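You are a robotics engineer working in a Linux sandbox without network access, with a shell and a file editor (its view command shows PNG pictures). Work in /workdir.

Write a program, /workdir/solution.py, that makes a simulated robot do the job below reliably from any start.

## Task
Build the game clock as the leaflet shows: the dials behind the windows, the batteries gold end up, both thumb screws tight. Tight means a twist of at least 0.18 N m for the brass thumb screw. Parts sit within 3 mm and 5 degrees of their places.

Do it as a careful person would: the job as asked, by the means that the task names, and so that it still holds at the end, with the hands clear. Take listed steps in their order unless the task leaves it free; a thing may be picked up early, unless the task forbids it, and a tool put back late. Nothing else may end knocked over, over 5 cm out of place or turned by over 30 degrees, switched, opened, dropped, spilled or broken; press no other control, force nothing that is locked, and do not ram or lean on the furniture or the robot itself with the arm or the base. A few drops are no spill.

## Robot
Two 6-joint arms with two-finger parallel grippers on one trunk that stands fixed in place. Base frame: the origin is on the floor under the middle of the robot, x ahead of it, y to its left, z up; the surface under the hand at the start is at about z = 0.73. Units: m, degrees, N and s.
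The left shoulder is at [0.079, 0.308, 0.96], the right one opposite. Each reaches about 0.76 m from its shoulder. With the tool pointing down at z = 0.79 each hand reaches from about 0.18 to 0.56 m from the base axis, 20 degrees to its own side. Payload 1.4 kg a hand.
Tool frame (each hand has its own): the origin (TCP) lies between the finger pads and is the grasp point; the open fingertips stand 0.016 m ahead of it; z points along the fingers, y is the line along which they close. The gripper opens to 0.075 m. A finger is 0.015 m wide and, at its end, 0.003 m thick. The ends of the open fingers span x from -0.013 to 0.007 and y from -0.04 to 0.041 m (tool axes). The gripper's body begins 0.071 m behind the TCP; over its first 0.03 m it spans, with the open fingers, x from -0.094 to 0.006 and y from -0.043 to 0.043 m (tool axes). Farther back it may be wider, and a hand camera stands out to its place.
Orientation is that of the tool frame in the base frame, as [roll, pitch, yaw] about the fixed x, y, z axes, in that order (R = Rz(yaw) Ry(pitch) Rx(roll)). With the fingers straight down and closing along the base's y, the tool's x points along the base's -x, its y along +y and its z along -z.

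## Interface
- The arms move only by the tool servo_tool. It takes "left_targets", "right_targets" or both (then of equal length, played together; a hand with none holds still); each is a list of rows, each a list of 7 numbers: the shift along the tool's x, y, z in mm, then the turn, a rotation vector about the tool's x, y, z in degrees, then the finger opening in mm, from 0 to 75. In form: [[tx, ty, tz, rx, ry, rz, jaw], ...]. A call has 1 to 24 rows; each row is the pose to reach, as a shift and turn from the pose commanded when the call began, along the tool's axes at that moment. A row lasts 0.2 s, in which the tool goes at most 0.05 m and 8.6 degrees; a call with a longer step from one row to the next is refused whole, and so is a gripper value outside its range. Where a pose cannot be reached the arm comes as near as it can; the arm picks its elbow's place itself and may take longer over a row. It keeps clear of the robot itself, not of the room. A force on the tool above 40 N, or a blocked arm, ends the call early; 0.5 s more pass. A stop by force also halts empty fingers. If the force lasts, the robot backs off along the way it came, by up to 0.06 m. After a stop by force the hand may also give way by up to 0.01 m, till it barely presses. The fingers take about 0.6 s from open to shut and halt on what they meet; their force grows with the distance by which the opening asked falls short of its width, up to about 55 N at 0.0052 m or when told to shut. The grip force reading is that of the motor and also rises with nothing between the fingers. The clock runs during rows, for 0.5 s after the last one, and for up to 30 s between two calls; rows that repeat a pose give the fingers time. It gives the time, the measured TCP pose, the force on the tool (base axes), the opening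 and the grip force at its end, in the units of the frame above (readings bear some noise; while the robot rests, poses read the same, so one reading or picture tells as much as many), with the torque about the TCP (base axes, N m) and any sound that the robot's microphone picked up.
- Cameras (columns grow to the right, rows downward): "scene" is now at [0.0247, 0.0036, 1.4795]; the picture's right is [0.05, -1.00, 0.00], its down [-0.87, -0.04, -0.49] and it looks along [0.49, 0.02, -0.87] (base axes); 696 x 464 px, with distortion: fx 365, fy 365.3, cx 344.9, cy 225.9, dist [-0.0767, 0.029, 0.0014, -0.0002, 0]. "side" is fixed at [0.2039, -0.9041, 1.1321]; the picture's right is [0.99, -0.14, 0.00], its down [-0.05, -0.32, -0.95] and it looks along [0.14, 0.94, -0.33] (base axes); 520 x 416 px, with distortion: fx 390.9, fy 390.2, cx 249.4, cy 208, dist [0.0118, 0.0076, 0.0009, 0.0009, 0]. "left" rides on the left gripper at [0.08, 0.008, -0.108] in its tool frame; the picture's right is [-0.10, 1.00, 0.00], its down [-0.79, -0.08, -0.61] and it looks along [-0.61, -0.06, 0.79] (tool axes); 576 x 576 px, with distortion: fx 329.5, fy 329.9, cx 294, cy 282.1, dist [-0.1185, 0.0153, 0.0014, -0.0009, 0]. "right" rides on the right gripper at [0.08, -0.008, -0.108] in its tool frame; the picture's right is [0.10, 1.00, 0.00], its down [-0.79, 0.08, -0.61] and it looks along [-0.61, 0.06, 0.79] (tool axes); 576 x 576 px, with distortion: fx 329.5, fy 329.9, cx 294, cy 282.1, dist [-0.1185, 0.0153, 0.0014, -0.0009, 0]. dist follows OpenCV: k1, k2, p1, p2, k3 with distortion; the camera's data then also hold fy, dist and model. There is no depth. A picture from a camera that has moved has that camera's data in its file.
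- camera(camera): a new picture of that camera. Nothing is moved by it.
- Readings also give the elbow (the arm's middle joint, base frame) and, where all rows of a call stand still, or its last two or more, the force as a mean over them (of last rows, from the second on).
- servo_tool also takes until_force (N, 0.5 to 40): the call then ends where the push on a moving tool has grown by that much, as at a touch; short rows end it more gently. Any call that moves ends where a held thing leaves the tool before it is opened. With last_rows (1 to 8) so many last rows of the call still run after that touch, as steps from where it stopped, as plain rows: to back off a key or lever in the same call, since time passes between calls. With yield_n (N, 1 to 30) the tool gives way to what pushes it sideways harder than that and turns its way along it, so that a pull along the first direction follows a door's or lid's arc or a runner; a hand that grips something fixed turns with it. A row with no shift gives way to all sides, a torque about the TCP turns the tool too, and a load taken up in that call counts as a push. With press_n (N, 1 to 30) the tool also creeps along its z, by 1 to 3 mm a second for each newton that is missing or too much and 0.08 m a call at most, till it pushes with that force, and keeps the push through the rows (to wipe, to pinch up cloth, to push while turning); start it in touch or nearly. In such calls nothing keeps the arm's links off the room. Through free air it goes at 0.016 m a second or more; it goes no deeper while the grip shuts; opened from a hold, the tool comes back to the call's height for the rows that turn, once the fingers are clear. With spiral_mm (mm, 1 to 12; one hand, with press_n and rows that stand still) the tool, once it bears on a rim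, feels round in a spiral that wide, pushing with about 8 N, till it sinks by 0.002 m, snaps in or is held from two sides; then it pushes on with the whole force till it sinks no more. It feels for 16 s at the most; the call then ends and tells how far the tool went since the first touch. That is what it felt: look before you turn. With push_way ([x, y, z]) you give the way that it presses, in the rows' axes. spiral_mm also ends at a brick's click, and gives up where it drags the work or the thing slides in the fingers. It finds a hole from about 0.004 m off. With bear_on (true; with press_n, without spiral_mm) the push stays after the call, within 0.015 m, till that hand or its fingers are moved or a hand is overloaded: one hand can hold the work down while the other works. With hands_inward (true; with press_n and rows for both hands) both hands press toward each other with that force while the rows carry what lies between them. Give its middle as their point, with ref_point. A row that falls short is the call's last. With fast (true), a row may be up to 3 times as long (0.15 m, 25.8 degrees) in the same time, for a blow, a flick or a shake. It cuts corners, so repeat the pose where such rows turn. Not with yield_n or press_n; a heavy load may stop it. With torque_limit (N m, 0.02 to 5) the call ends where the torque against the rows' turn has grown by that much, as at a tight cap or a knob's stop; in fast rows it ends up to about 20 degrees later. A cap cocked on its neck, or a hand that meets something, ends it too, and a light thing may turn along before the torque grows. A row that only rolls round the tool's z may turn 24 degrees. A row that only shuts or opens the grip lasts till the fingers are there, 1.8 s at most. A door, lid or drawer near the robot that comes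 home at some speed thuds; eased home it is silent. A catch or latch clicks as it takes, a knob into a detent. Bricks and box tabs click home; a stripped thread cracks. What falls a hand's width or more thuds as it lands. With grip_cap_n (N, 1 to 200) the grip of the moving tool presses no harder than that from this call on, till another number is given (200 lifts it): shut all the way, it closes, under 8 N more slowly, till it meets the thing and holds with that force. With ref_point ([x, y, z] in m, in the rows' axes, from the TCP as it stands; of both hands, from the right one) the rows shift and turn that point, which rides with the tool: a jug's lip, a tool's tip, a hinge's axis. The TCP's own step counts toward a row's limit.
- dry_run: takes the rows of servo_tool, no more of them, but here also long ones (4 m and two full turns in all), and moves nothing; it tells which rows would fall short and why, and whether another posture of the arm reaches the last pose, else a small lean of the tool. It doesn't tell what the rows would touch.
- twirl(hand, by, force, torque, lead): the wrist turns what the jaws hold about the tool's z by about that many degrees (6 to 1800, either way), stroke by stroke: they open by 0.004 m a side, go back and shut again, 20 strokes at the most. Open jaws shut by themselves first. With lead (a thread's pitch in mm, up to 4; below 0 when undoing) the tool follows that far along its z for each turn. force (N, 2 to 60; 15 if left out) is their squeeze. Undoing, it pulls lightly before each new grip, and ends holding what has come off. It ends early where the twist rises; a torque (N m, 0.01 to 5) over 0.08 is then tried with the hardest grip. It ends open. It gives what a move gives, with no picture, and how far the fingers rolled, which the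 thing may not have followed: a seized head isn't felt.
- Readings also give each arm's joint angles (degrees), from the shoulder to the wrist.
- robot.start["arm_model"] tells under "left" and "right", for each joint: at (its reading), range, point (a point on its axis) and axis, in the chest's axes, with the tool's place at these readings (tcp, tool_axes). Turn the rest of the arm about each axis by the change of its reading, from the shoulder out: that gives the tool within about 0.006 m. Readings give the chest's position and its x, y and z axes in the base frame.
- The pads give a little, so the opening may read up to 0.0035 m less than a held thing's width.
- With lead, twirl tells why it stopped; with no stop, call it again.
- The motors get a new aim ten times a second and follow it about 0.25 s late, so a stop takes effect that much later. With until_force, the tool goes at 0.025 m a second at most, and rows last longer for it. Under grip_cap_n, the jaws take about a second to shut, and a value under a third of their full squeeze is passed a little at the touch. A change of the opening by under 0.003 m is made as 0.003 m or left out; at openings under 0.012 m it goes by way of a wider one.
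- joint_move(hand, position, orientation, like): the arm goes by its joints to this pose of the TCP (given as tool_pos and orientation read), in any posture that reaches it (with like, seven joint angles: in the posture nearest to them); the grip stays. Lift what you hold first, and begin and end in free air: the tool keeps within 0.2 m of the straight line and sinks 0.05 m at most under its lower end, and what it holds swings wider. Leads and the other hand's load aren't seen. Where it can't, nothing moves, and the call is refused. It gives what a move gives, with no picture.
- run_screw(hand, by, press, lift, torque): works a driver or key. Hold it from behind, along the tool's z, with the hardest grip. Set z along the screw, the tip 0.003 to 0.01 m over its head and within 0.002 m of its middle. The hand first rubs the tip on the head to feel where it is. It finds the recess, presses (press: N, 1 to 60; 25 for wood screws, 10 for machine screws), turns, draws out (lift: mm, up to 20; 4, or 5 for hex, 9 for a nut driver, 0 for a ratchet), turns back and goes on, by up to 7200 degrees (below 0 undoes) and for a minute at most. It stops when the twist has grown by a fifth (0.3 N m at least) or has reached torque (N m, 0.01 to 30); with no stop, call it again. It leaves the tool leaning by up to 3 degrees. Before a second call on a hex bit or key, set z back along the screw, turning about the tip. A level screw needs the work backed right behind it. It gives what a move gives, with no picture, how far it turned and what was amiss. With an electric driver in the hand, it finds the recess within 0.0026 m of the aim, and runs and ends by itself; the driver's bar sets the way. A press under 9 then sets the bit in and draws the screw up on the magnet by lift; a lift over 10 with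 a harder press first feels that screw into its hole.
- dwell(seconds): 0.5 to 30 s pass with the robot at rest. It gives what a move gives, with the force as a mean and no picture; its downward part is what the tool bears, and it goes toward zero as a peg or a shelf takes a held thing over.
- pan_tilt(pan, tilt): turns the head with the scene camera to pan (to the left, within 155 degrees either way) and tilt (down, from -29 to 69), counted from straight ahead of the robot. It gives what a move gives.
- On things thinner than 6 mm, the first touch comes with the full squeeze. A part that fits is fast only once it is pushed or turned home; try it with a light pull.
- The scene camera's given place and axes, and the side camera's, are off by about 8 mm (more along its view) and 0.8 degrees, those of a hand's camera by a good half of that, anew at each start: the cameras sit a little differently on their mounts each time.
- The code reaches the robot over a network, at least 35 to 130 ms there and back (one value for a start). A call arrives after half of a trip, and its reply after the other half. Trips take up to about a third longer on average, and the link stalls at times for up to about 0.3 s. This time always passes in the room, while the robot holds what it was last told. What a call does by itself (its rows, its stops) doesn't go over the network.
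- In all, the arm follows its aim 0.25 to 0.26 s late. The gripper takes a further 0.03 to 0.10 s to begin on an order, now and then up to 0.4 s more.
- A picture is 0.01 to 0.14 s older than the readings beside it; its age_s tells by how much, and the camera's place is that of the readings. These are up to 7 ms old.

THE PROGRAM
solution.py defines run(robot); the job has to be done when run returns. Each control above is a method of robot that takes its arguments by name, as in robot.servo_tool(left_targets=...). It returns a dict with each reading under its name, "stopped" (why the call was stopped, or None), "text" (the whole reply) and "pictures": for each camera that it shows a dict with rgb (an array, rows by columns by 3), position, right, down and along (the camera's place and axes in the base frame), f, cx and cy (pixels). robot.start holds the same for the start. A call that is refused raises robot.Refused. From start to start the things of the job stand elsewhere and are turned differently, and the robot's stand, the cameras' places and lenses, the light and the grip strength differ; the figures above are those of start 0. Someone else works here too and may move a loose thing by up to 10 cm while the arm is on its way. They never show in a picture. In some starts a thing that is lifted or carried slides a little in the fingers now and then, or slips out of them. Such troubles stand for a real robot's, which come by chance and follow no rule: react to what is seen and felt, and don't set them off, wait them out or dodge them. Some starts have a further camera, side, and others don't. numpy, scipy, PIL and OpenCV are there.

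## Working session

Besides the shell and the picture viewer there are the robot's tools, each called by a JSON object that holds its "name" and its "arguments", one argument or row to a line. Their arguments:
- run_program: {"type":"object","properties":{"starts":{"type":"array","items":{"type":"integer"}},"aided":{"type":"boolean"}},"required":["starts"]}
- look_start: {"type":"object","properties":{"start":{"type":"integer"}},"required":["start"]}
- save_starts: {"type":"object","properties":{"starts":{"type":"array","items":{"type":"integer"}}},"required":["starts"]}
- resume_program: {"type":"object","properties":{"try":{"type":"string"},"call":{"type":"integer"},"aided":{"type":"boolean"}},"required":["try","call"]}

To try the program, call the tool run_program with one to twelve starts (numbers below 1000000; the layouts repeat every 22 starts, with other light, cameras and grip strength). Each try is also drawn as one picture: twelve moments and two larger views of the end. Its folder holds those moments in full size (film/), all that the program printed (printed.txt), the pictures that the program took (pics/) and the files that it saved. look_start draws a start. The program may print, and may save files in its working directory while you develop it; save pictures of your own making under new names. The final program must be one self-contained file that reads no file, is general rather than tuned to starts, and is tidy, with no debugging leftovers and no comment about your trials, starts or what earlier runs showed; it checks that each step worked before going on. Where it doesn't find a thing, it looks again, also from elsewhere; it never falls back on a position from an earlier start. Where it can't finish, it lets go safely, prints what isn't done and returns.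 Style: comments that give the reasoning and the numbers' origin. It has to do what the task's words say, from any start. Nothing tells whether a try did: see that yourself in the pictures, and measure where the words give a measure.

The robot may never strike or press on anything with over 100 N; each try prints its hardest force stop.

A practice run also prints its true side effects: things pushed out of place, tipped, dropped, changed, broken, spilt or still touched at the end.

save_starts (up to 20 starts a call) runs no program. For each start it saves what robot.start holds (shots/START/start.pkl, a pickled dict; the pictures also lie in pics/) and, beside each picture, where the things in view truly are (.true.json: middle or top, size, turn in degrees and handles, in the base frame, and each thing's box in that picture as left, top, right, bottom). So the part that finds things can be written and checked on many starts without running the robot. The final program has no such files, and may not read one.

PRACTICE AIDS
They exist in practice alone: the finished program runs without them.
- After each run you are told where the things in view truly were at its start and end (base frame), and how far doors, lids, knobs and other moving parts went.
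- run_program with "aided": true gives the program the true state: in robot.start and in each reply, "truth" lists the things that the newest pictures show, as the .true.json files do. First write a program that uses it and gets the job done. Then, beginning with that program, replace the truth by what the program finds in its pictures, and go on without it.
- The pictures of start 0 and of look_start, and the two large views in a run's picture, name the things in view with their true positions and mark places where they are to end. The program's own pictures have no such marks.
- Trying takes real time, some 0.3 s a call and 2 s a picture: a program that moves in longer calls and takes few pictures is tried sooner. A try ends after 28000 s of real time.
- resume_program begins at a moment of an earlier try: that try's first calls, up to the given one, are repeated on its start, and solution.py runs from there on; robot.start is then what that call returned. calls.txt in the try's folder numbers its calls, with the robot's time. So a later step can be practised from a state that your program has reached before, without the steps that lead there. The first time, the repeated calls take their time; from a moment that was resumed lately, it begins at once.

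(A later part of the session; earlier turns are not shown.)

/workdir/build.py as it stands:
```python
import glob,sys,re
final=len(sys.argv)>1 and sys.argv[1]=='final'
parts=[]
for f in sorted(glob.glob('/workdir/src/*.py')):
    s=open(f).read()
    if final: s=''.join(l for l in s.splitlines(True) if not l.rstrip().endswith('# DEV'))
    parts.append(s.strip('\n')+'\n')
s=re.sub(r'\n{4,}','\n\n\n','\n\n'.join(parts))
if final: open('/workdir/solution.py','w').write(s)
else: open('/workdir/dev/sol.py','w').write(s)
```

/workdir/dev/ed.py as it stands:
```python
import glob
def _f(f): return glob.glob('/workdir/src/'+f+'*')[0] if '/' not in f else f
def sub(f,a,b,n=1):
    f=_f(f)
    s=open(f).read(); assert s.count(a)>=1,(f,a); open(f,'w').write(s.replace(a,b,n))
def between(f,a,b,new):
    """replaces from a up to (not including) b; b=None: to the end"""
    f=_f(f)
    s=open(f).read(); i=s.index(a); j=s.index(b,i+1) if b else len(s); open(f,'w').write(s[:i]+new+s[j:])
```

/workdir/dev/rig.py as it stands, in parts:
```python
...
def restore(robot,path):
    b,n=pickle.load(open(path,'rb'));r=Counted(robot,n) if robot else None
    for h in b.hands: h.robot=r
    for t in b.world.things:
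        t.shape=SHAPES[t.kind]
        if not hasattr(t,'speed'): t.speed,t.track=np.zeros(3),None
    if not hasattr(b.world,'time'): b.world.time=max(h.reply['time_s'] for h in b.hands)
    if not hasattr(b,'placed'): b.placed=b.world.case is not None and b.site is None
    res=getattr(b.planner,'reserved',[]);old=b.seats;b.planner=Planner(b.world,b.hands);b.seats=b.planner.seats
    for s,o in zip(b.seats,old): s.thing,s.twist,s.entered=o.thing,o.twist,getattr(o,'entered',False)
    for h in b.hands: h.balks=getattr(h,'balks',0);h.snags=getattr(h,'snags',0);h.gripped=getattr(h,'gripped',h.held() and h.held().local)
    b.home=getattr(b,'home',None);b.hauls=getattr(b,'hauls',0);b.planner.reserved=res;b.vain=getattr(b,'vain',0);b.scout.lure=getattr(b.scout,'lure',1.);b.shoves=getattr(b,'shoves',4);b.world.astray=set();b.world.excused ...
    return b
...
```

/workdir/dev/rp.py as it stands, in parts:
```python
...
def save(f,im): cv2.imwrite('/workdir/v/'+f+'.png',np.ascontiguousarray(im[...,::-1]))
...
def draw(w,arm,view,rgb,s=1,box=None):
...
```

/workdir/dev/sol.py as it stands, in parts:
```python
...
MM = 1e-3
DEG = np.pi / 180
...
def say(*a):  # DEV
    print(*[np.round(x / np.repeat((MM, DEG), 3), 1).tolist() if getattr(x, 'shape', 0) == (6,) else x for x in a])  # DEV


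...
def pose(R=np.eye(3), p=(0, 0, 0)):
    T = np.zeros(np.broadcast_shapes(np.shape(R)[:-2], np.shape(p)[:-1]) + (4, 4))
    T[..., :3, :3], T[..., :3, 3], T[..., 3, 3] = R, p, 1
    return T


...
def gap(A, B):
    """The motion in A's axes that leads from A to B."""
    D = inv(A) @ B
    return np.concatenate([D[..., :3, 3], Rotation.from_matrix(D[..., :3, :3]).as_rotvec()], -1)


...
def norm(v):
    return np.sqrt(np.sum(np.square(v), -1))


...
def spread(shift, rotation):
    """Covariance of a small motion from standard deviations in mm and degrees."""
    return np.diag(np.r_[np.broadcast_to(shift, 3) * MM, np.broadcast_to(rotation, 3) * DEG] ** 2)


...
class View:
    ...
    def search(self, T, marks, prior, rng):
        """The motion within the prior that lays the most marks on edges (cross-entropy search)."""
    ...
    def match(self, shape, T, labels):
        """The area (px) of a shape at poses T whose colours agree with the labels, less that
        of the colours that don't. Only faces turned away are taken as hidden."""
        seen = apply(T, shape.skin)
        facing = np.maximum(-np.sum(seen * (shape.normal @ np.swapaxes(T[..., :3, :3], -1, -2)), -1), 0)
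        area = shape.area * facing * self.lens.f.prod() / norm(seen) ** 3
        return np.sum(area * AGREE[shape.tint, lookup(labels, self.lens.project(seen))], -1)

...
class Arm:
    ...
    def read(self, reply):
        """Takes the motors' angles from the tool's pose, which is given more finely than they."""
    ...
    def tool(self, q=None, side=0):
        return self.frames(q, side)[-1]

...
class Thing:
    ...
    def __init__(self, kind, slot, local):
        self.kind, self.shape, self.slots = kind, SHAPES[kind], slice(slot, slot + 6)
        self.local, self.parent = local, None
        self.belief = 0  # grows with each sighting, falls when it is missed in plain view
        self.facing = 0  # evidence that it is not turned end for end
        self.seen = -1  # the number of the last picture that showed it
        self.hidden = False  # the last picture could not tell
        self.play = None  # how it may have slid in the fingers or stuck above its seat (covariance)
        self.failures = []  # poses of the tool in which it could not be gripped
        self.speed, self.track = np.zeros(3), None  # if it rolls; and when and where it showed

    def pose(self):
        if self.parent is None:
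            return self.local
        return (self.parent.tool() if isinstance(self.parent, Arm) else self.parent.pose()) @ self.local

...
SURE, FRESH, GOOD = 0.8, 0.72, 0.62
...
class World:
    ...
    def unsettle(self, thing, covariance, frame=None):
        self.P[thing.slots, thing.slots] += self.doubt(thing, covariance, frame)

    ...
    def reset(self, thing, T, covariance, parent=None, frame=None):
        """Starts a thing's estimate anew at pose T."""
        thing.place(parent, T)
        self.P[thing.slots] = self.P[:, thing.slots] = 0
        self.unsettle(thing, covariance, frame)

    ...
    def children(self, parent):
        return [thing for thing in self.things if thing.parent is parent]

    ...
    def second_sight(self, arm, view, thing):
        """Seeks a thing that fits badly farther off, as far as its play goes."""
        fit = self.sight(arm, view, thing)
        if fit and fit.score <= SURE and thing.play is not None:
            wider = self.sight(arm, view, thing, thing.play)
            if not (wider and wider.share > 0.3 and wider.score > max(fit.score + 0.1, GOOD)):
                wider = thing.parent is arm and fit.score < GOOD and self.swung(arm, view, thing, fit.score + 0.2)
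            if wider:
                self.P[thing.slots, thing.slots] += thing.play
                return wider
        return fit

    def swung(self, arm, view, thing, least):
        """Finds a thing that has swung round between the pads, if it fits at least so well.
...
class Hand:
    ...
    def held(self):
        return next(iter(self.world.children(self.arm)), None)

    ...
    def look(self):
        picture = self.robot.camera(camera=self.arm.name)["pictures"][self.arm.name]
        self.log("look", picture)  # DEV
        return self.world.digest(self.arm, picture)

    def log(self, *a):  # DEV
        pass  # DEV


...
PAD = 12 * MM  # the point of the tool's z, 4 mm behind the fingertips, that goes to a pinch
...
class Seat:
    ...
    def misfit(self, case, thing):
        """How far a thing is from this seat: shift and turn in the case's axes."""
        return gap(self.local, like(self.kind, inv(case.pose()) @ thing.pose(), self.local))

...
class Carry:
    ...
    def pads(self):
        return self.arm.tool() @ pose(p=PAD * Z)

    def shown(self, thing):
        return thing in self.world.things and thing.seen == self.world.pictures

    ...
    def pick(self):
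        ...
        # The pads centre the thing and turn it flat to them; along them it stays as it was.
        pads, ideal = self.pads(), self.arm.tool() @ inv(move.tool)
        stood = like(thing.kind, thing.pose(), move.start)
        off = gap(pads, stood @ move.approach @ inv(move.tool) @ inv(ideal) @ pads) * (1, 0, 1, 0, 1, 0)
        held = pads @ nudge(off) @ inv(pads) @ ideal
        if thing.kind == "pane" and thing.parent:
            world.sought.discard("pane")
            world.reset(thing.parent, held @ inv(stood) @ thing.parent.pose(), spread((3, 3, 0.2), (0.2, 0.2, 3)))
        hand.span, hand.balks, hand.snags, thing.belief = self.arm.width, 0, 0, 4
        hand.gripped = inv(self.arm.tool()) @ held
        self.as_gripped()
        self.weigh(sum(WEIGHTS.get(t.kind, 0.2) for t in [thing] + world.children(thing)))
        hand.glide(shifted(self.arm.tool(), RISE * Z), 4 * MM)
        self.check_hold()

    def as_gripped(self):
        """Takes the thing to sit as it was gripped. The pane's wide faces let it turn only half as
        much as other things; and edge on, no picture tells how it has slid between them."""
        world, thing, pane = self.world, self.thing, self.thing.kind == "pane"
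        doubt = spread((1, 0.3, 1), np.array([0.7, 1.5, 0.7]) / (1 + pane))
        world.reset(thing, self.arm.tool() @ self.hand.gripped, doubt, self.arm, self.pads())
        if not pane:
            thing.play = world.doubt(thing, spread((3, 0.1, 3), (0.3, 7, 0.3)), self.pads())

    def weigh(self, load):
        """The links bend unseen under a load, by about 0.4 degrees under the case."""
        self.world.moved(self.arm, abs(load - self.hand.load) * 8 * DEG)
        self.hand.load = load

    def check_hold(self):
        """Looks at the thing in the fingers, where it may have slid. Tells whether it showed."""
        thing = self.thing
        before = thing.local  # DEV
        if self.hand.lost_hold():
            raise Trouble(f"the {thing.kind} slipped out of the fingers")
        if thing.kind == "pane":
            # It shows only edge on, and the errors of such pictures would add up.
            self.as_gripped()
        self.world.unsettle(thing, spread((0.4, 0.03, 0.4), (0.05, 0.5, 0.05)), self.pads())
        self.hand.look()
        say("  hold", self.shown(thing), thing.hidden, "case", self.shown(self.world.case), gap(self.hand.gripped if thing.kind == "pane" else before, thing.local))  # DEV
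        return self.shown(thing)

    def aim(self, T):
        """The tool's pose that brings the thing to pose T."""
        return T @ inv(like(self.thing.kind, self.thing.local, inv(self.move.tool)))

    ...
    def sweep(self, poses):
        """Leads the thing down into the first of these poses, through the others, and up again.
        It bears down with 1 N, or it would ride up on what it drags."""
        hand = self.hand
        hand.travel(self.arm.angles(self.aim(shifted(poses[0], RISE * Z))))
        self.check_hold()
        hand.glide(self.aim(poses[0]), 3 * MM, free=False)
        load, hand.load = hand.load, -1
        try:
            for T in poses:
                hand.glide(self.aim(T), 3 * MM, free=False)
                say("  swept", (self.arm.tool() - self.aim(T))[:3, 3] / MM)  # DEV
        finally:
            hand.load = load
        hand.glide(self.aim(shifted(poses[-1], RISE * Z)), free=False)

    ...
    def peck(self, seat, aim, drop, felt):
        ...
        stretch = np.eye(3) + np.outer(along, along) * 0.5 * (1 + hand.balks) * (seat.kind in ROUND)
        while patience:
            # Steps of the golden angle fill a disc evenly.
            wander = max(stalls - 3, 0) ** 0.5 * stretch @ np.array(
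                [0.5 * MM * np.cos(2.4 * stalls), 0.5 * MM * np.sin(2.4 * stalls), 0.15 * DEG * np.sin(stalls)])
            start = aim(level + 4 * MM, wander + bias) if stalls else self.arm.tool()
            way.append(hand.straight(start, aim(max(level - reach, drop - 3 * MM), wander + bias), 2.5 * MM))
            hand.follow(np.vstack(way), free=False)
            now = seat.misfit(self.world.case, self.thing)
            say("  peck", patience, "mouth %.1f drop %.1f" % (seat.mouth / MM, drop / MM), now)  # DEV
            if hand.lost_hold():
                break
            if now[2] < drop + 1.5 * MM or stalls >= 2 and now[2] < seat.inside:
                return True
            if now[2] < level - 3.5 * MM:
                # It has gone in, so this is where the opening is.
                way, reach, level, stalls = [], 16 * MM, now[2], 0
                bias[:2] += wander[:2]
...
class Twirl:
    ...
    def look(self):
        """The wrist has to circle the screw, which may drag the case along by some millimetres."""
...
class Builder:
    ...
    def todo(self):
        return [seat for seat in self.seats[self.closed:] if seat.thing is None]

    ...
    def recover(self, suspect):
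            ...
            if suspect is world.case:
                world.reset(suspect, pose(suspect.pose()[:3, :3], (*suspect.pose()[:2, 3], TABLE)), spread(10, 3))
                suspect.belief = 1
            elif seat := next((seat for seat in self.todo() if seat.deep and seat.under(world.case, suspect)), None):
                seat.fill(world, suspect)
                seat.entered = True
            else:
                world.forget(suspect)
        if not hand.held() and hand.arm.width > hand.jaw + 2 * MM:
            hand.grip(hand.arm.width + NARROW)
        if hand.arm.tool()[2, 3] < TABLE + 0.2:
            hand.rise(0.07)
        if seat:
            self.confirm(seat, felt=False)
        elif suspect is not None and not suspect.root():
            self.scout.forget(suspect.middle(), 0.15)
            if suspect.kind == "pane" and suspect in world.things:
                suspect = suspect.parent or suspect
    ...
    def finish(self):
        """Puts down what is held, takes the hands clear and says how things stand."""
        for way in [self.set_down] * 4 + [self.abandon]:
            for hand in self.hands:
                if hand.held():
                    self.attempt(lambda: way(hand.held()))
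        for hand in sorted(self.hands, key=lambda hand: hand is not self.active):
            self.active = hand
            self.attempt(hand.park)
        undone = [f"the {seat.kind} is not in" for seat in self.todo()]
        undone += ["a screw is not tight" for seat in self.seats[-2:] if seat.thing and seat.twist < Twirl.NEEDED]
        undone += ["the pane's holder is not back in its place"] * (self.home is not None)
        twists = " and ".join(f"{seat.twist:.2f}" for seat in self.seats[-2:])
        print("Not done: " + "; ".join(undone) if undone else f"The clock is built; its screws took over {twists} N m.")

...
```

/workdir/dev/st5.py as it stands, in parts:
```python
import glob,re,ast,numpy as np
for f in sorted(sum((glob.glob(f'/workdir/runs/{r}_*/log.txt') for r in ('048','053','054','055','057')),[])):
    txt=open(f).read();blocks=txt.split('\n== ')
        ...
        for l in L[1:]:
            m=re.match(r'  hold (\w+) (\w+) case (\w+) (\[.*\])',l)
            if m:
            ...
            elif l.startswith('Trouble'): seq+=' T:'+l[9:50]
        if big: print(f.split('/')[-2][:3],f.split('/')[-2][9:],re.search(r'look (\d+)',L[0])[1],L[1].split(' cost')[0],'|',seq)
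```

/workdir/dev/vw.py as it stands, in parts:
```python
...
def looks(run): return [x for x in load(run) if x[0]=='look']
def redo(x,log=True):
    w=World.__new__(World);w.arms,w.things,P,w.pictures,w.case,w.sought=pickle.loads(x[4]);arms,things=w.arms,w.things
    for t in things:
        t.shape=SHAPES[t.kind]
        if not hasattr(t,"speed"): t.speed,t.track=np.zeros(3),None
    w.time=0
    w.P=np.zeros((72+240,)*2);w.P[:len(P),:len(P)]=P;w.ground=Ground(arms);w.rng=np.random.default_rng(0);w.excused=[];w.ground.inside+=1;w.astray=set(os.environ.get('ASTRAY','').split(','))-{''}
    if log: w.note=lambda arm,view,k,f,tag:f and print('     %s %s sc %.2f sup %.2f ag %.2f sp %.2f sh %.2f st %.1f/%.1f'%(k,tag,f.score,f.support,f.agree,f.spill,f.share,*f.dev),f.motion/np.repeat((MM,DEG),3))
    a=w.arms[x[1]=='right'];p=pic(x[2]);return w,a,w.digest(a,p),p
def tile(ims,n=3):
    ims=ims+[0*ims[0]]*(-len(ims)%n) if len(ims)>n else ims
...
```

```bash
cd /workdir && for s in 234 236 237 238 239; do echo "#### $s"; grep -B9 -A5 "case is not where" runs/057_start$s/log.txt | cut -c1-150 | grep -v anchor; done; echo; grep -A22 "== the movement (part 2)" runs/057_start240/log.txt | cut -c1-150 | head -40;  echo; grep -B8 -A12 "does not look right" runs/057_start241/log.txt | cut -c1-150
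```

```text
#### 234
  look 1 True False [-0.0, 0.0, 0.0, 0.0, -0.0, 0.0]
  look 2 True False [-0.1, 0.1, 0.0, 0.0, 0.1, 0.0]
  miss [2.9, -1.3, 1.0, 0.1, 0.6, -0.2]
  miss [-2.9, -0.1, -3.9, -0.1, -0.3, 0.2]
  miss [0.0, 1.4, -0.0, -0.0, 0.2, -0.1]
  width 22.3 of 23.6, 56 N
  hold True False case False [-1.9, 0.0, -1.4, 0.0, 0.6, -0.0]
  hold True False case True [0.2, 0.0, 0.1, 0.0, -0.8, 0.0]
  hold True False case False [0.5, -0.0, -0.0, 0.0, -1.2, -0.0]
Trouble: the case is not where it was.
== the screw (part 10) | call 421 look 115 t 754 cpu 106
screw left cost 3.0 19 tilt 15/60 skew 0 t 745.8
  hold True False case True [0.3, -0.0, -0.1, -0.0, -0.9, -0.0]
  hold True False case True [-0.1, -0.0, -0.2, -0.0, -0.2, -0.0]
  peck 38 mouth 8.9 drop 0.0 [1.1, 0.8, 2.4, 0.2, 0.2, 0.0]
#### 236
  look 2 True False [0.0, -0.0, -0.0, 0.0, 0.0, -0.0]
  miss [2.0, -0.6, 0.3, -0.0, 0.3, -0.0]
  miss [-0.8, 0.2, -1.6, 0.0, 0.1, 0.2]
  width 33.3 of 34.0, 58 N
  hold True False case False [-0.0, 0.2, -0.2, -0.1, -0.1, 0.2]
  hold True False case False [0.0, 0.1, -0.0, -0.1, -0.0, -0.0]
  hold True False case False [-0.0, 0.1, -0.0, -0.0, -0.0, 0.0]
  hold True False case False [-0.0, -0.0, 0.1, 0.1, 0.0, 0.0]
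  hold True False case False [0.0, -0.2, -0.0, 0.0, -0.0, 0.0]
Trouble: the case is not where it was.
== the top (part 7) | call 349 look 92 t 619 cpu 102
top right cost 2.6 0 tilt 12/30 skew 0 t 613.4
  hold True False case False [-0.0, -0.2, -6.6, -0.7, 0.1, -0.0]
  hold True False case False [-0.0, -1.0, -3.6, -2.5, -0.0, -0.1]
  hold True False case False [-0.0, 0.0, -0.0, 0.0, -0.0, -0.0]
#### 237
screw left cost 1.3 16 tilt 16/50 skew 0 t 713.9
  look 0 True False [-0.9, -0.7, 1.0, 0.6, 5.0, -0.7]
  look 1 True False [0.0, 0.4, 0.1, 0.8, 0.2, -1.0]
  look 2 True False [-0.0, 0.2, 0.3, 0.8, 0.6, -1.0]
  miss [0.3, -0.4, -0.7, 0.0, -0.2, -0.0]
  width 22.4 of 23.6, 51 N
  hold True False case False [4.1, -0.1, -2.0, 0.3, 5.5, 0.0]
  hold False False case True [-0.0, -0.0, 0.0, 0.0, -0.0, 0.0]
  hold False False case False [-0.0, 0.0, 0.0, -0.0, 0.0, -0.0]
Trouble: the case is not where it was.
== the screw (part 11) | call 450 look 121 t 800 cpu 105
screw left cost 2.0 14 tilt 14/55 skew 0 t 793.6
  hold False False case True [-0.0, 0.0, 0.0, -0.0, -0.0, -0.0]
  hold True False case True [-0.2, -0.1, 0.6, -0.1, -0.7, -0.0]
#### 238
top right cost 1.2 0 tilt 30/30 skew 0 t 635.4
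  look 0 True False [-0.0, -0.0, 0.0, -0.0, 0.0, -0.0]
  look 1 True False [-0.0, -0.0, -0.0, -0.0, 0.0, -0.0]
  look 2 True False [-0.0, 0.0, -0.0, -0.0, 0.0, -0.0]
  miss [-0.5, 0.0, -0.3, -0.1, -0.1, -0.1]
  width 33.4 of 34.0, 51 N
  hold True False case False [0.1, 0.2, 0.0, 0.0, -0.1, -0.0]
  hold True False case True [-0.0, 0.0, -0.0, -0.0, 0.0, 0.0]
  hold True False case False [0.0, 0.1, 0.0, -0.0, -0.0, -0.0]
Trouble: the case is not where it was.
== the top (part 7) | call 389 look 102 t 721 cpu 135
top right cost 2.6 0 tilt 19/30 skew 0 t 712.5
  hold True False case True [-0.0, -0.0, 0.0, 0.0, 0.0, 0.0]
  hold True False case False [-0.0, 0.1, 0.0, -0.0, 0.0, 0.0]
  peck 38 mouth 6.0 drop 0.0 [0.3, -0.0, 1.7, -0.0, 0.1, -0.0]
#### 239
  look 1 True False [0.1, 0.8, 0.1, 0.9, 1.0, -1.5]
  look 2 True False [0.3, 0.9, -0.0, 0.9, 0.3, -1.5]
  miss [-1.4, -0.1, -0.6, 0.2, 0.3, -0.2]
  width 22.0 of 23.6, 52 N
  hold True False case False [2.3, -0.1, -0.1, -0.0, -2.3, 0.0]
  hold True False case False [0.5, 0.1, 0.1, 0.3, -0.4, 0.0]
  hold True False case True [0.1, 0.1, 0.1, 0.1, -0.3, 0.0]
  hold True False case False [-0.1, 0.0, 0.0, 0.1, -0.2, -0.0]
Trouble: the case is not where it was.
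== the screw (part 11) | call 590 look 148 t 1088 cpu 126
screw right cost 1.5 3 tilt 15/55 skew 0 t 1079.8
  hold True False case True [0.1, 0.1, -0.0, 0.1, -0.2, 0.0]
  hold True False case True [-0.1, 0.0, 0.0, 0.1, -0.2, 0.0]
  peck 38 mouth 8.9 drop 0.0 [0.8, 7.3, 9.0, 1.6, -0.4, 0.0]

== the movement (part 2) | call 106 look 28 t 214 cpu 46
movement left cost 0.4 0 tilt 10/10 skew 0 t 213.7
  look 0 True False [-0.1, -0.1, -0.0, -0.0, 0.0, 0.0]
  look 1 True False [-0.1, -0.2, -0.0, -0.0, 0.0, 0.0]
  look 2 True False [-0.2, -0.2, -0.0, 0.0, 0.0, 0.0]
  miss [0.2, 0.5, 0.4, -0.1, 0.0, -0.0]
  width 9.1 of 9.8, 57 N
  hold True False case False [0.5, 0.1, -1.0, 0.1, -0.3, -0.5]
  hold False False case False [-0.0, 0.0, -0.0, 0.0, -0.0, -0.0]
  hold True False case False [-0.4, 0.1, 0.3, 0.1, 0.4, 0.1]
  hold True False case True [-8.6, -0.5, -0.4, -0.4, 8.0, -0.2]
Trouble: the case has moved, or the movement in the fingers.
== the movement (part 2) | call 129 look 35 t 250 cpu 53
movement left cost 1.9 0 tilt 12/20 skew 0 t 250.2
  hold False False case False [0.0, 0.0, 0.0, 0.0, -0.0, 0.0]
  hold True False case False [8.7, 0.4, 2.6, 0.3, -8.5, 0.4]
  hold True False case True [-0.1, 0.0, -1.1, 0.0, 0.1, 0.3]
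Trouble: the case has moved, or the movement in the fingers.
== putting down the movement | call 138 look 38 t 260 cpu 55
movement left cost 4.4 None tilt 18/10 skew 0 t 260.5
  hold True False case False [0.2, 0.1, -0.5, 0.1, -0.1, 0.0]
  down [0.5, 0.4, 1.6, -0.0, 0.1, -0.2]
  put True [1.4, -0.6, -0.0, 0.1, -0.0, 0.0]
== the movement (part 2) | call 147 look 40 t 282 cpu 58
movement left cost 1.8 0 tilt 0/0 skew 0 t 282.0
  look 0 True False [0.1, 0.1, 0.0, -0.0, 0.0, 0.1]
  look 1 True False [0.1, 0.1, 0.0, 0.0, 0.1, 0.1]
  look 2 True False [0.0, 0.1, 0.1, 0.1, 0.1, 0.1]
  miss [-0.2, 0.9, 1.6, -0.4, -0.0, 0.0]
  width 9.1 of 9.8, 57 N
  hold True False case False [-0.8, 0.8, -0.5, 0.7, -0.1, 0.2]
  hold False False case False [-0.0, 0.0, -0.0, 0.0, -0.0, -0.0]
  hold True False case False [-0.1, -0.2, -0.1, -0.0, 0.1, -0.1]
  hold True False case True [-0.0, 0.0, -0.1, 0.0, -0.2, 0.0]
  hold False False case True [0.0, 0.0, 0.0, 0.0, 0.0, 0.0]
  peck 38 mouth 58.0 drop 0.0 [0.4, -0.3, 56.9, -0.1, -0.2, 0.3]
  peck 37 mouth 58.0 drop 0.0 [-1.5, -0.1, 49.4, -0.1, 0.1, 0.0]
  peck 37 mouth 58.0 drop 0.0 [0.1, 0.2, 33.0, -0.0, 0.1, 0.0]
  peck 37 mouth 58.0 drop 0.0 [-0.5, 0.1, 16.4, 0.2, 0.2, -0.1]
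  peck 37 mouth 58.0 drop 0.0 [-1.4, 0.2, -0.2, 0.2, 0.1, -0.1]

  look 0 True False [0.0, 0.0, 0.0, 0.0, -0.0, 0.0]
  look 1 True False [0.0, 0.1, 0.0, 0.0, -0.0, 0.0]
  look 2 True False [0.0, 0.1, 0.0, 0.0, -0.0, 0.0]
  miss [-0.5, 0.2, 0.8, 0.0, 0.1, 0.0]
  width 22.1 of 23.8, 50 N
  hold False False case False [0.0, 0.0, 0.0, 0.0, 0.0, 0.0]
  hold False False case True [0.0, 0.0, 0.0, 0.0, 0.0, 0.0]
  hold False False case True [0.0, 0.0, 0.0, 0.0, 0.0, 0.0]
Trouble: the white plunger does not look right in the fingers.
== putting down the white plunger | call 373 look 104 t 694 cpu 105
white plunger left cost 4.0 None tilt 0/0 skew 0 t 693.5
  hold True False case False [0.6, -0.0, 0.6, -0.1, -1.5, -0.0]
  down [0.8, 0.9, 0.3, -0.2, 0.0, -0.0]
  put False [0.0, 0.0, 0.0, 0.0, 0.0, 0.0]
== the white plunger (part 9) | call 382 look 106 t 712 cpu 108
white plunger left cost 0.0 23 tilt 10/10 skew 0 t 730.4
  look 0 True False [0.1, -0.3, -0.0, -0.0, -0.0, 0.0]
  look 1 True False [0.3, -0.4, -0.0, 0.0, -0.0, -0.0]
  look 2 True False [0.4, -0.6, 0.0, 0.0, -0.1, -0.0]
  miss [1.6, 0.9, 0.3, -0.3, 0.3, 0.2]
  width 22.1 of 23.8, 50 N
```

```bash
cd /workdir/dev && for s in 234 236 237 238 239 240 241; do echo "## $s $(grep -B1 -A1 -E 'case is not where|does not look right' ../runs/057_start$s/log.txt | grep -o 'look [0-9]* t' | head -2 | tr '\n' ' ')"; done; cat > multi.py <<'EOF'
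"""multi.py kind run:idx ... : one look from each of several runs, with the fits of one kind"""
from vw import *
import io,contextlib
ims=[]
for s in sys.argv[2:]:
    run,i=s.split(':');o=io.StringIO()
    with contextlib.redirect_stdout(o): w,a,v,p=redo(looks(run)[int(i)])
    print(s);print('\n'.join(l for l in o.getvalue().splitlines() if any(k in l for k in sys.argv[1].split(','))))
    ims.append(cv2.resize(draw(w,a,v,p['rgb'],1)[:480],(576,480)))
save('a',tile(ims))
EOF
python multi.py "case" 057_start234:113 057_start236:90 057_start237:119 057_start238:100 057_start239:146 057_start236:88 2>&1 | cut -c1-170
```

```text
## 234 look 115 t 
## 236 look 92 t 
## 237 look 121 t 
## 238 look 102 t 
## 239 look 148 t 
## 240 
## 241 look 104 t 
057_start234:113
     closed case old sc 0.59 sup 0.59 ag 0.86 sp 0.00 sh 0.58 st 0.0/0.0 [ 0.05 -0.3   0.83  0.04 -0.   -0.02]
     closed case old sc 0.59 sup 0.59 ag 0.86 sp 0.00 sh 0.58 st 0.0/0.0 [-0.33 -0.36  0.85  0.02  0.05 -0.01]
     closed case old sc 0.59 sup 0.59 ag 0.86 sp 0.00 sh 0.58 st 0.0/0.0 [-0.26 -0.38  0.93  0.06 -0.01 -0.09]
057_start236:90
     case old sc 0.42 sup 0.42 ag 0.92 sp 0.00 sh 0.70 st 0.0/0.0 [ 0.44  1.09  0.71  0.08  0.01 -0.09]
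     case old sc 0.42 sup 0.42 ag 0.92 sp 0.00 sh 0.70 st 0.0/0.0 [ 0.44  1.08  0.7   0.08  0.01 -0.09]
     case old sc 0.42 sup 0.42 ag 0.92 sp 0.00 sh 0.70 st 0.0/0.0 [ 0.44  1.06  0.67  0.06  0.01 -0.09]
     case new0 0 sc 0.43 sup 0.43 ag 0.92 sp 0.00 sh 0.69 st 0.0/0.0 [-3.44  2.15  0.79 -0.06 -0.02 -1.72]
     case new0 0 sc 0.43 sup 0.43 ag 0.93 sp 0.00 sh 0.69 st 0.0/0.0 [ 9.2   4.73  0.79 -0.06 -0.03  7.47]
057_start237:119
     closed case old sc 0.49 sup 0.49 ag 0.90 sp 0.02 sh 0.90 st 0.0/0.0 [ 0.16 -0.44  0.24  0.03 -0.03  0.18]
     closed case old sc 0.55 sup 0.55 ag 0.90 sp 0.02 sh 0.90 st 0.0/0.0 [-0.34 -0.02  0.33  0.03 -0.02  0.06]
     closed case old sc 0.61 sup 0.61 ag 0.90 sp 0.02 sh 0.90 st 0.0/0.0 [-0.23  0.1   0.33 -0.   -0.07  0.24]
     closed case new0 0 sc 0.53 sup 0.53 ag 0.90 sp 0.02 sh 0.90 st 0.0/0.0 [-0.14 -0.39  0.64  0.05 -0.14  2.04]
     closed case new0 0 sc 0.16 sup 0.17 ag 0.80 sp 0.03 sh 0.57 st 0.0/0.0 [-1.89 -2.71 -0.27 -0.04 -0.05  3.07]
057_start238:100
     case old sc 0.45 sup 0.45 ag 0.95 sp 0.00 sh 0.65 st 0.0/0.0 [ 0.31  0.21  0.69  0.05 -0.    0.13]
     case old sc 0.44 sup 0.44 ag 0.95 sp 0.00 sh 0.65 st 0.0/0.0 [ 0.31  0.21  0.69  0.05 -0.    0.13]
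     case old sc 0.45 sup 0.45 ag 0.95 sp 0.00 sh 0.65 st 0.0/0.0 [ 0.26  0.2   0.71  0.04 -0.01  0.16]
     case new0 0 sc 0.50 sup 0.50 ag 0.95 sp 0.00 sh 0.65 st 0.0/0.0 [-0.57  1.75  0.88  0.01  0.09 -3.79]
     case new0 0 sc 0.50 sup 0.50 ag 0.95 sp 0.00 sh 0.65 st 0.0/0.0 [1.86 5.27 0.87 0.   0.09 0.66]
057_start239:146
     closed case old sc 0.63 sup 0.63 ag 0.76 sp 0.00 sh 0.74 st 0.0/0.0 [ 0.78 -0.41  0.46  0.1  -0.14  0.1 ]
     closed case old sc 0.54 sup 0.54 ag 0.76 sp 0.00 sh 0.74 st 0.0/0.0 [ 0.17 -0.79 -0.02 -0.06 -0.02 -0.05]
     closed case old sc 0.63 sup 0.63 ag 0.75 sp 0.01 sh 0.74 st 0.0/0.0 [ 0.57 -1.54  0.06  0.05 -0.04  0.64]
057_start236:88
     case old sc 0.47 sup 0.47 ag 0.80 sp 0.00 sh 0.70 st 0.0/0.0 [-0.18  0.22  0.07  0.08  0.   -0.04]
     case old sc 0.47 sup 0.47 ag 0.80 sp 0.00 sh 0.70 st 0.0/0.0 [-0.17  0.22  0.06  0.08  0.   -0.04]
     case old sc 0.47 sup 0.47 ag 0.82 sp 0.00 sh 0.70 st 0.0/0.0 [-0.12  0.22  0.08  0.1  -0.07 -0.1 ]
```

View /workdir/v/a.png

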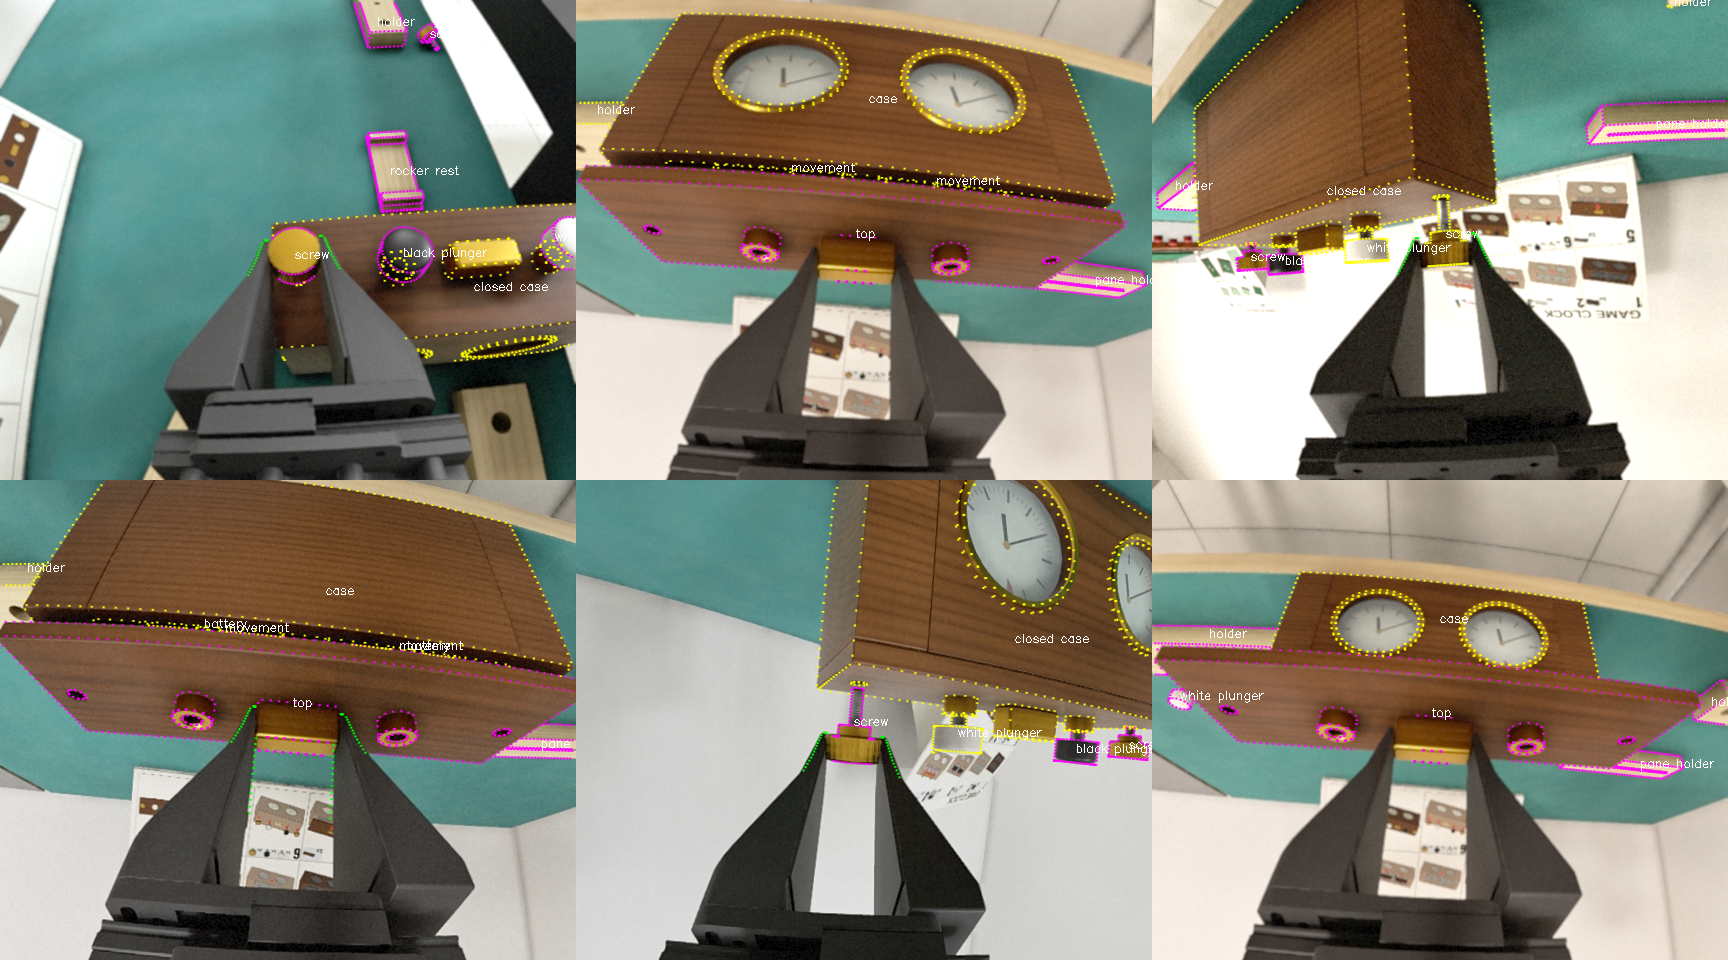

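```bash
cd /workdir/dev && cat > e1.py <<'EOF'
from ed import *
sub('50','''        self.failures = []  # poses of the tool''','''        self.jarred = False  # it has met something since it last showed in the fingers
        self.failures = []  # poses of the tool''')
sub('50','''                wider = thing.parent is arm and fit.score < GOOD and self.swung(arm, view, thing, fit.score + 0.2)
''','''                suspect = thing.parent is arm and thing.jarred and fit.score < GOOD
                wider = suspect and self.swung(arm, view, thing, fit.score + 0.2)
''')
between('80','''    def as_gripped(self):''','''    def weigh(self''','''    def as_gripped(self):
        """Takes the thing to sit as it was gripped; the pane's wide faces turn only half as much."""
        doubt = spread((1, 0.3, 1), np.array([0.7, 1.5, 0.7]) / (1 + (self.thing.kind == "pane")))
        self.world.reset(self.thing, self.arm.tool() @ self.hand.gripped, doubt, self.arm, self.pads())

''')
between('80','''        if thing.kind == "pane":
            # It shows only edge on''','''        say("  hold"''','''        if thing.kind == "pane":
            # Edge on, no picture tells how it has slid, and their errors would add up.
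            self.as_gripped()
        else:
            # In free air a thing may slide, but it takes a push to swing it.
            sway = 7 if thing.jarred else 2.5
            thing.play = self.world.doubt(thing, spread((3, 0.1, 3), (0.3, sway, 0.3)), self.pads())
        self.world.unsettle(thing, spread((0.4, 0.03, 0.4), (0.05, 0.5, 0.05)), self.pads())
        self.hand.look()
        thing.jarred &= not self.shown(thing)
''')
sub('80','''        hand.span, hand.balks, hand.snags, thing.belief = self.arm.width, 0, 0, 4
''','''        hand.span, hand.balks, hand.snags, thing.belief, thing.jarred = self.arm.width, 0, 0, 4, True
''')
sub('80','''            now = seat.misfit(self.world.case, self.thing)
            say("  peck"''','''            now, self.thing.jarred = seat.misfit(self.world.case, self.thing), True
            say("  peck"''')
sub('80','''        load, hand.load = hand.load, -1
''','''        load, hand.load, self.thing.jarred = hand.load, -1, True
''')
sub('85','''        if not hand.held() and hand.arm.width > hand.jaw + 2 * MM:
''','''        if hand.held():
            hand.held().jarred = True
        elif hand.arm.width > hand.jaw + 2 * MM:
''')
sub('/workdir/dev/rig.py','''        if not hasattr(t,'speed')''','''        t.jarred=getattr(t,'jarred',True)
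        if not hasattr(t,'speed')''')
sub('/workdir/dev/vw.py','''        if not hasattr(t,"speed")''','''        t.jarred=getattr(t,'jarred',True)
        if os.environ.get('CALM') and isinstance(t.parent,Arm) and t.kind!='pane':
            t.jarred=False;t.play=w.doubt(t,spread((3,.1,3),(.3,2.5,.3)),t.parent.tool()@pose(p=PAD*Z))
        if not hasattr(t,"speed")''')
EOF
python e1.py && cd .. && python build.py && cd dev && cat > st6.py <<'EOF'
"""replays all free-air looks in which the held thing's estimate jumped, without the swing search"""
from vw import *
import glob,re,ast
for f in sorted(sum((glob.glob(f'/workdir/runs/{r}_*/log.txt') for r in ('053','054','055','057')),[])):
    run=f.split('/')[-2];txt=open(f).read();L=None
    for b in txt.split('\n== '):
        ls=b.split('\n')
        if 'pane' in ls[0] or len(ls)<2 or not re.search(r'look (\d+)',ls[0]): continue
        first=True;touched=False;todo=[]
        for l in ls[1:]:
            m=re.match(r'  hold (\w+) (\w+) case (\w+) (\[.*\])',l)
            if m:
                g=np.array(ast.literal_eval(m[4]))
                if (abs(g[4])>4.5 or np.linalg.norm(g[:3])>4) and not touched: todo.append(g)
                if m[1]=='True': touched=False
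            elif l.startswith(('  peck','  width')): touched=True
        if not todo: continue
        L=L or looks(run);i0=int(re.search(r'look (\d+)',ls[0])[1])
        for g in todo:
            for i in range(i0,min(i0+14,len(L)-1)):
                A,B=(pickle.loads(L[k][4])[1] for k in (i,i+1))
                a=[t for t in A if isinstance(t.parent,Arm)];c=[t for t in B if isinstance(t.parent,Arm)]
                if a and c and np.abs(gap(a[0].local,c[0].local)/np.repeat((MM,DEG),3)-g).max()<.3:
                    os.environ['CALM']='1';w,arm,v,p=redo(L[i],False);t=w.children(arm)[0]
                    print(run,i,t.kind,'was',g,'now',t.seen==w.pictures,np.round(gap(a[0].local,t.local)/np.repeat((MM,DEG),3),1),flush=True);break
            else: print(run,'not matched',g)
EOF
time python st6.py
```

```text
053_start206 40 movement was [-0.1  3.5 -3.9  3.3  0.2  0.5] now True [-0.1  3.5 -3.9  3.3  0.2  0.5]
053_start206 41 movement was [-0.   5.3  0.3  3.9  0.   0.1] now False [ 0. -0. -0.  0. -0. -0.]
053_start208 not matched [-0.1 -3.4 -4.4 -2.2  0.   0.1]
053_start210 not matched [-0.2  0.1  3.7  0.3  5.3 -0. ]
053_start210 not matched [ 5.1 -0.3 -2.3 -0.6  5.5  0. ]
053_start212 135 screw was [-4.6 -0.   2.1 -0.1  2.9 -0. ] now True [-4.5 -0.   2.1 -0.1  2.8 -0. ]
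053_start213 not matched [-4.9  0.  -2.7 -0.1  4.3  0. ]
053_start214 52 movement was [-0.1 -9.2  4.1 -6.3  0.1  0. ] now True [-0.  -9.2  4.2 -6.2  0.1  0. ]
053_start216 51 movement was [-0.1  3.9 -3.5  3.8  0.2  0.3] now True [-0.1  3.8 -3.5  3.8  0.2  0.3]
053_start217 189 screw was [-5.  -0.   1.6  0.1  1.9  0. ] now True [-5.1 -0.   1.6  0.1  1.8  0. ]
054_start221 126 screw was [ 4.2 -0.3 -0.6 -0.5 -2.2  0. ] now True [ 4.2 -0.3 -0.6 -0.5 -2.1 -0. ]
054_start221 not matched [-5.2  0.3  0.3  0.2  2.9  0. ]
054_start222 113 screw was [-5.4  0.   1.6  0.   2.8 -0. ] now True [ 0.2  0.  -0.1 -0.  -0.3 -0. ]
054_start223 139 screw was [ 5.8  0.1 -1.8  0.2  4.9 -0. ] now False [ 0. -0. -0. -0. -0.  0.]
054_start223 not matched [-4.4 -0.4  0.8 -0.5 -3.  -0. ]
054_start225 137 black plunger was [-4.1 -0.  -1.5 -0.1  1.8 -0. ] now True [-4.1 -0.  -1.5 -0.1  1.8 -0. ]
054_start225 158 screw was [-3.4 -0.1  0.3 -0.1  6.7  0. ] now True [ 1.   0.1 -0.6  0.3  4.3 -0. ]
054_start226 82 rocker was [ 2.7 -0.5  3.8 -0.1 -7.2 -0.8] now True [ 2.9 -0.5  5.3 -0.2 -3.  -0.7]
054_start227 not matched [ 0.2 -2.9 -4.9 -1.7 -0.1  0.2]
055_start224 36 movement was [ 0.1  3.8 -2.7  3.1 -0.1  0.2] now True [ 0.1  3.8 -2.7  3.1 -0.1  0.2]
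057_start230 not matched [ 0.   1.2 -5.5 -0.2 -0.1  0.1]
057_start230 83 top was [ 0.2  0.  -7.   0.  -0.4  0.2] now True [ 0.3  0.  -7.   0.  -0.4  0.2]
057_start232 103 white plunger was [-5.7  0.1 -1.2  0.1 11.  -0.1] now False [ 0. -0.  0. -0. -0.  0.]
057_start232 122 white plunger was [-14.5   0.1   0.2  -0.2  13.5   0. ] now False [ 0.  0. -0.  0. -0. -0.]
057_start236 92 top was [-0.  -0.2 -6.6 -0.7  0.1 -0. ] now True [-0.  -0.3 -6.6 -0.7  0.1 -0. ]
057_start237 82 top was [ 0.  -0.4 -5.  -1.4 -0.   0.1] now True [ 0.  -0.4 -5.  -1.3 -0.   0.1]
057_start239 137 screw was [-5.1  0.1  1.3 -0.2  3.  -0. ] now False [-0. -0.  0. -0. -0.  0.]
057_start240 34 movement was [-8.6 -0.5 -0.4 -0.4  8.  -0.2] now False [-0. -0. -0. -0.  0. -0.]
057_start240 36 movement was [ 8.7  0.4  2.6  0.3 -8.5  0.4] now False [-0. -0.  0. -0. -0.  0.]
real	0m17.079s
user	0m13.192s
sys	0m2.210s
```

```bash
cd /workdir/dev && sed -i 's/(.3,2.5,.3)/(.3,float(os.environ["SW"]),.3)/' vw.py && for s in 3.5 5 7; do echo "== $s"; SW=$s python st6.py | grep -E "206 41|222 113|223 139|225 158|226 82|232|239|240"; done; grep -A16 "look 132 t" ../runs/057_start239/log.txt | cut -c1-140
```

```text
== 3.5
053_start206 41 movement was [-0.   5.3  0.3  3.9  0.   0.1] now False [ 0. -0. -0.  0. -0. -0.]
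054_start222 113 screw was [-5.4  0.   1.6  0.   2.8 -0. ] now True [ 0.2  0.  -0.1 -0.  -0.3 -0. ]
054_start223 139 screw was [ 5.8  0.1 -1.8  0.2  4.9 -0. ] now True [ 6.5  0.1 -1.9  0.2  4.6  0. ]
054_start225 158 screw was [-3.4 -0.1  0.3 -0.1  6.7  0. ] now True [ 0.9  0.1 -0.6  0.3  4.4 -0. ]
054_start226 82 rocker was [ 2.7 -0.5  3.8 -0.1 -7.2 -0.8] now True [ 3.1 -0.5  5.7 -0.1 -3.2 -0.7]
057_start232 103 white plunger was [-5.7  0.1 -1.2  0.1 11.  -0.1] now False [ 0. -0.  0. -0. -0.  0.]
057_start232 122 white plunger was [-14.5   0.1   0.2  -0.2  13.5   0. ] now False [ 0.  0. -0.  0. -0. -0.]
057_start239 137 screw was [-5.1  0.1  1.3 -0.2  3.  -0. ] now False [-0. -0.  0. -0. -0.  0.]
057_start240 34 movement was [-8.6 -0.5 -0.4 -0.4  8.  -0.2] now False [-0. -0. -0. -0.  0. -0.]
057_start240 36 movement was [ 8.7  0.4  2.6  0.3 -8.5  0.4] now False [-0. -0.  0. -0. -0.  0.]
== 5
053_start206 41 movement was [-0.   5.3  0.3  3.9  0.   0.1] now False [ 0. -0. -0.  0. -0. -0.]
054_start222 113 screw was [-5.4  0.   1.6  0.   2.8 -0. ] now True [ 0.2  0.  -0.1 -0.  -0.3 -0. ]
054_start223 139 screw was [ 5.8  0.1 -1.8  0.2  4.9 -0. ] now True [ 6.2  0.1 -1.8  0.2  4.7  0. ]
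054_start225 158 screw was [-3.4 -0.1  0.3 -0.1  6.7  0. ] now True [ 0.8  0.1 -0.6  0.2  4.5 -0. ]
054_start226 82 rocker was [ 2.7 -0.5  3.8 -0.1 -7.2 -0.8] now True [ 2.6 -0.5  3.8 -0.1 -6.9 -0.8]
057_start232 103 white plunger was [-5.7  0.1 -1.2  0.1 11.  -0.1] now False [ 0. -0.  0. -0. -0.  0.]
057_start232 122 white plunger was [-14.5   0.1   0.2  -0.2  13.5   0. ] now False [ 0.  0. -0.  0. -0. -0.]
057_start239 137 screw was [-5.1  0.1  1.3 -0.2  3.  -0. ] now False [-0. -0.  0. -0. -0.  0.]
057_start240 34 movement was [-8.6 -0.5 -0.4 -0.4  8.  -0.2] now False [-0. -0. -0. -0.  0. -0.]
057_start240 36 movement was [ 8.7  0.4  2.6  0.3 -8.5  0.4] now False [-0. -0.  0. -0. -0.  0.]
== 7
053_start206 41 movement was [-0.   5.3  0.3  3.9  0.   0.1] now False [ 0. -0. -0.  0. -0. -0.]
054_start222 113 screw was [-5.4  0.   1.6  0.   2.8 -0. ] now True [ 0.2  0.  -0.1 -0.  -0.3 -0. ]
054_start223 139 screw was [ 5.8  0.1 -1.8  0.2  4.9 -0. ] now True [ 6.1  0.1 -1.8  0.2  4.7  0. ]
054_start225 158 screw was [-3.4 -0.1  0.3 -0.1  6.7  0. ] now True [-3.4 -0.1  0.3 -0.   6.7 -0.1]
054_start226 82 rocker was [ 2.7 -0.5  3.8 -0.1 -7.2 -0.8] now True [ 2.7 -0.5  3.7 -0.1 -7.1 -0.8]
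057_start232 103 white plunger was [-5.7  0.1 -1.2  0.1 11.  -0.1] now False [ 0. -0.  0. -0. -0.  0.]
057_start232 122 white plunger was [-14.5   0.1   0.2  -0.2  13.5   0. ] now False [ 0.  0. -0.  0. -0. -0.]
057_start239 137 screw was [-5.1  0.1  1.3 -0.2  3.  -0. ] now False [-0. -0.  0. -0. -0.  0.]
057_start240 34 movement was [-8.6 -0.5 -0.4 -0.4  8.  -0.2] now False [-0. -0. -0. -0.  0. -0.]
057_start240 36 movement was [ 8.7  0.4  2.6  0.3 -8.5  0.4] now False [-0. -0.  0. -0. -0.  0.]
== the screw (part 10) | call 535 look 132 t 1002 cpu 121
screw right cost 1.2 4 tilt 24/40 skew 0 t 1002.2
  look 0 True False [0.0, -0.1, -0.0, 0.1, 0.1, -0.1]
  anchor [-1.1, 2.2, 0.1, -0.3, -0.1, -0.2]
  look 1 True False [0.0, -0.1, -0.0, 0.4, 0.2, -0.3]
  look 2 True False [0.1, 0.0, -0.0, 0.6, 0.2, -0.5]
  miss [-0.7, 1.7, 1.1, -0.3, -0.2, -0.0]
  width 22.4 of 23.6, 52 N
  hold True False case False [1.2, -0.9, -0.5, -1.9, -0.8, 0.0]
  anchor [2.1, -1.4, 1.2, 0.1, 0.1, -0.1]
  hold False False case True [-0.0, -0.0, 0.0, -0.0, -0.0, -0.0]
  hold True False case True [-5.1, 0.1, 1.3, -0.2, 3.0, -0.0]
  peck 38 mouth 8.9 drop 0.0 [-2.6, -1.3, 0.9, -0.5, 0.4, 0.0]
  hold False False case True [0.0, 0.0, 0.0, 0.0, 0.0, 0.0]
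  depth [-1.1, -2.1, 0.0, -0.6, 0.3, 0.0]
  seated True False 3 [-0.3, 0.2, -0.9, 0.5, 0.6, 0.0]
== the screw (part 11) | call 558 look 140 t 1034 cpu 124
```

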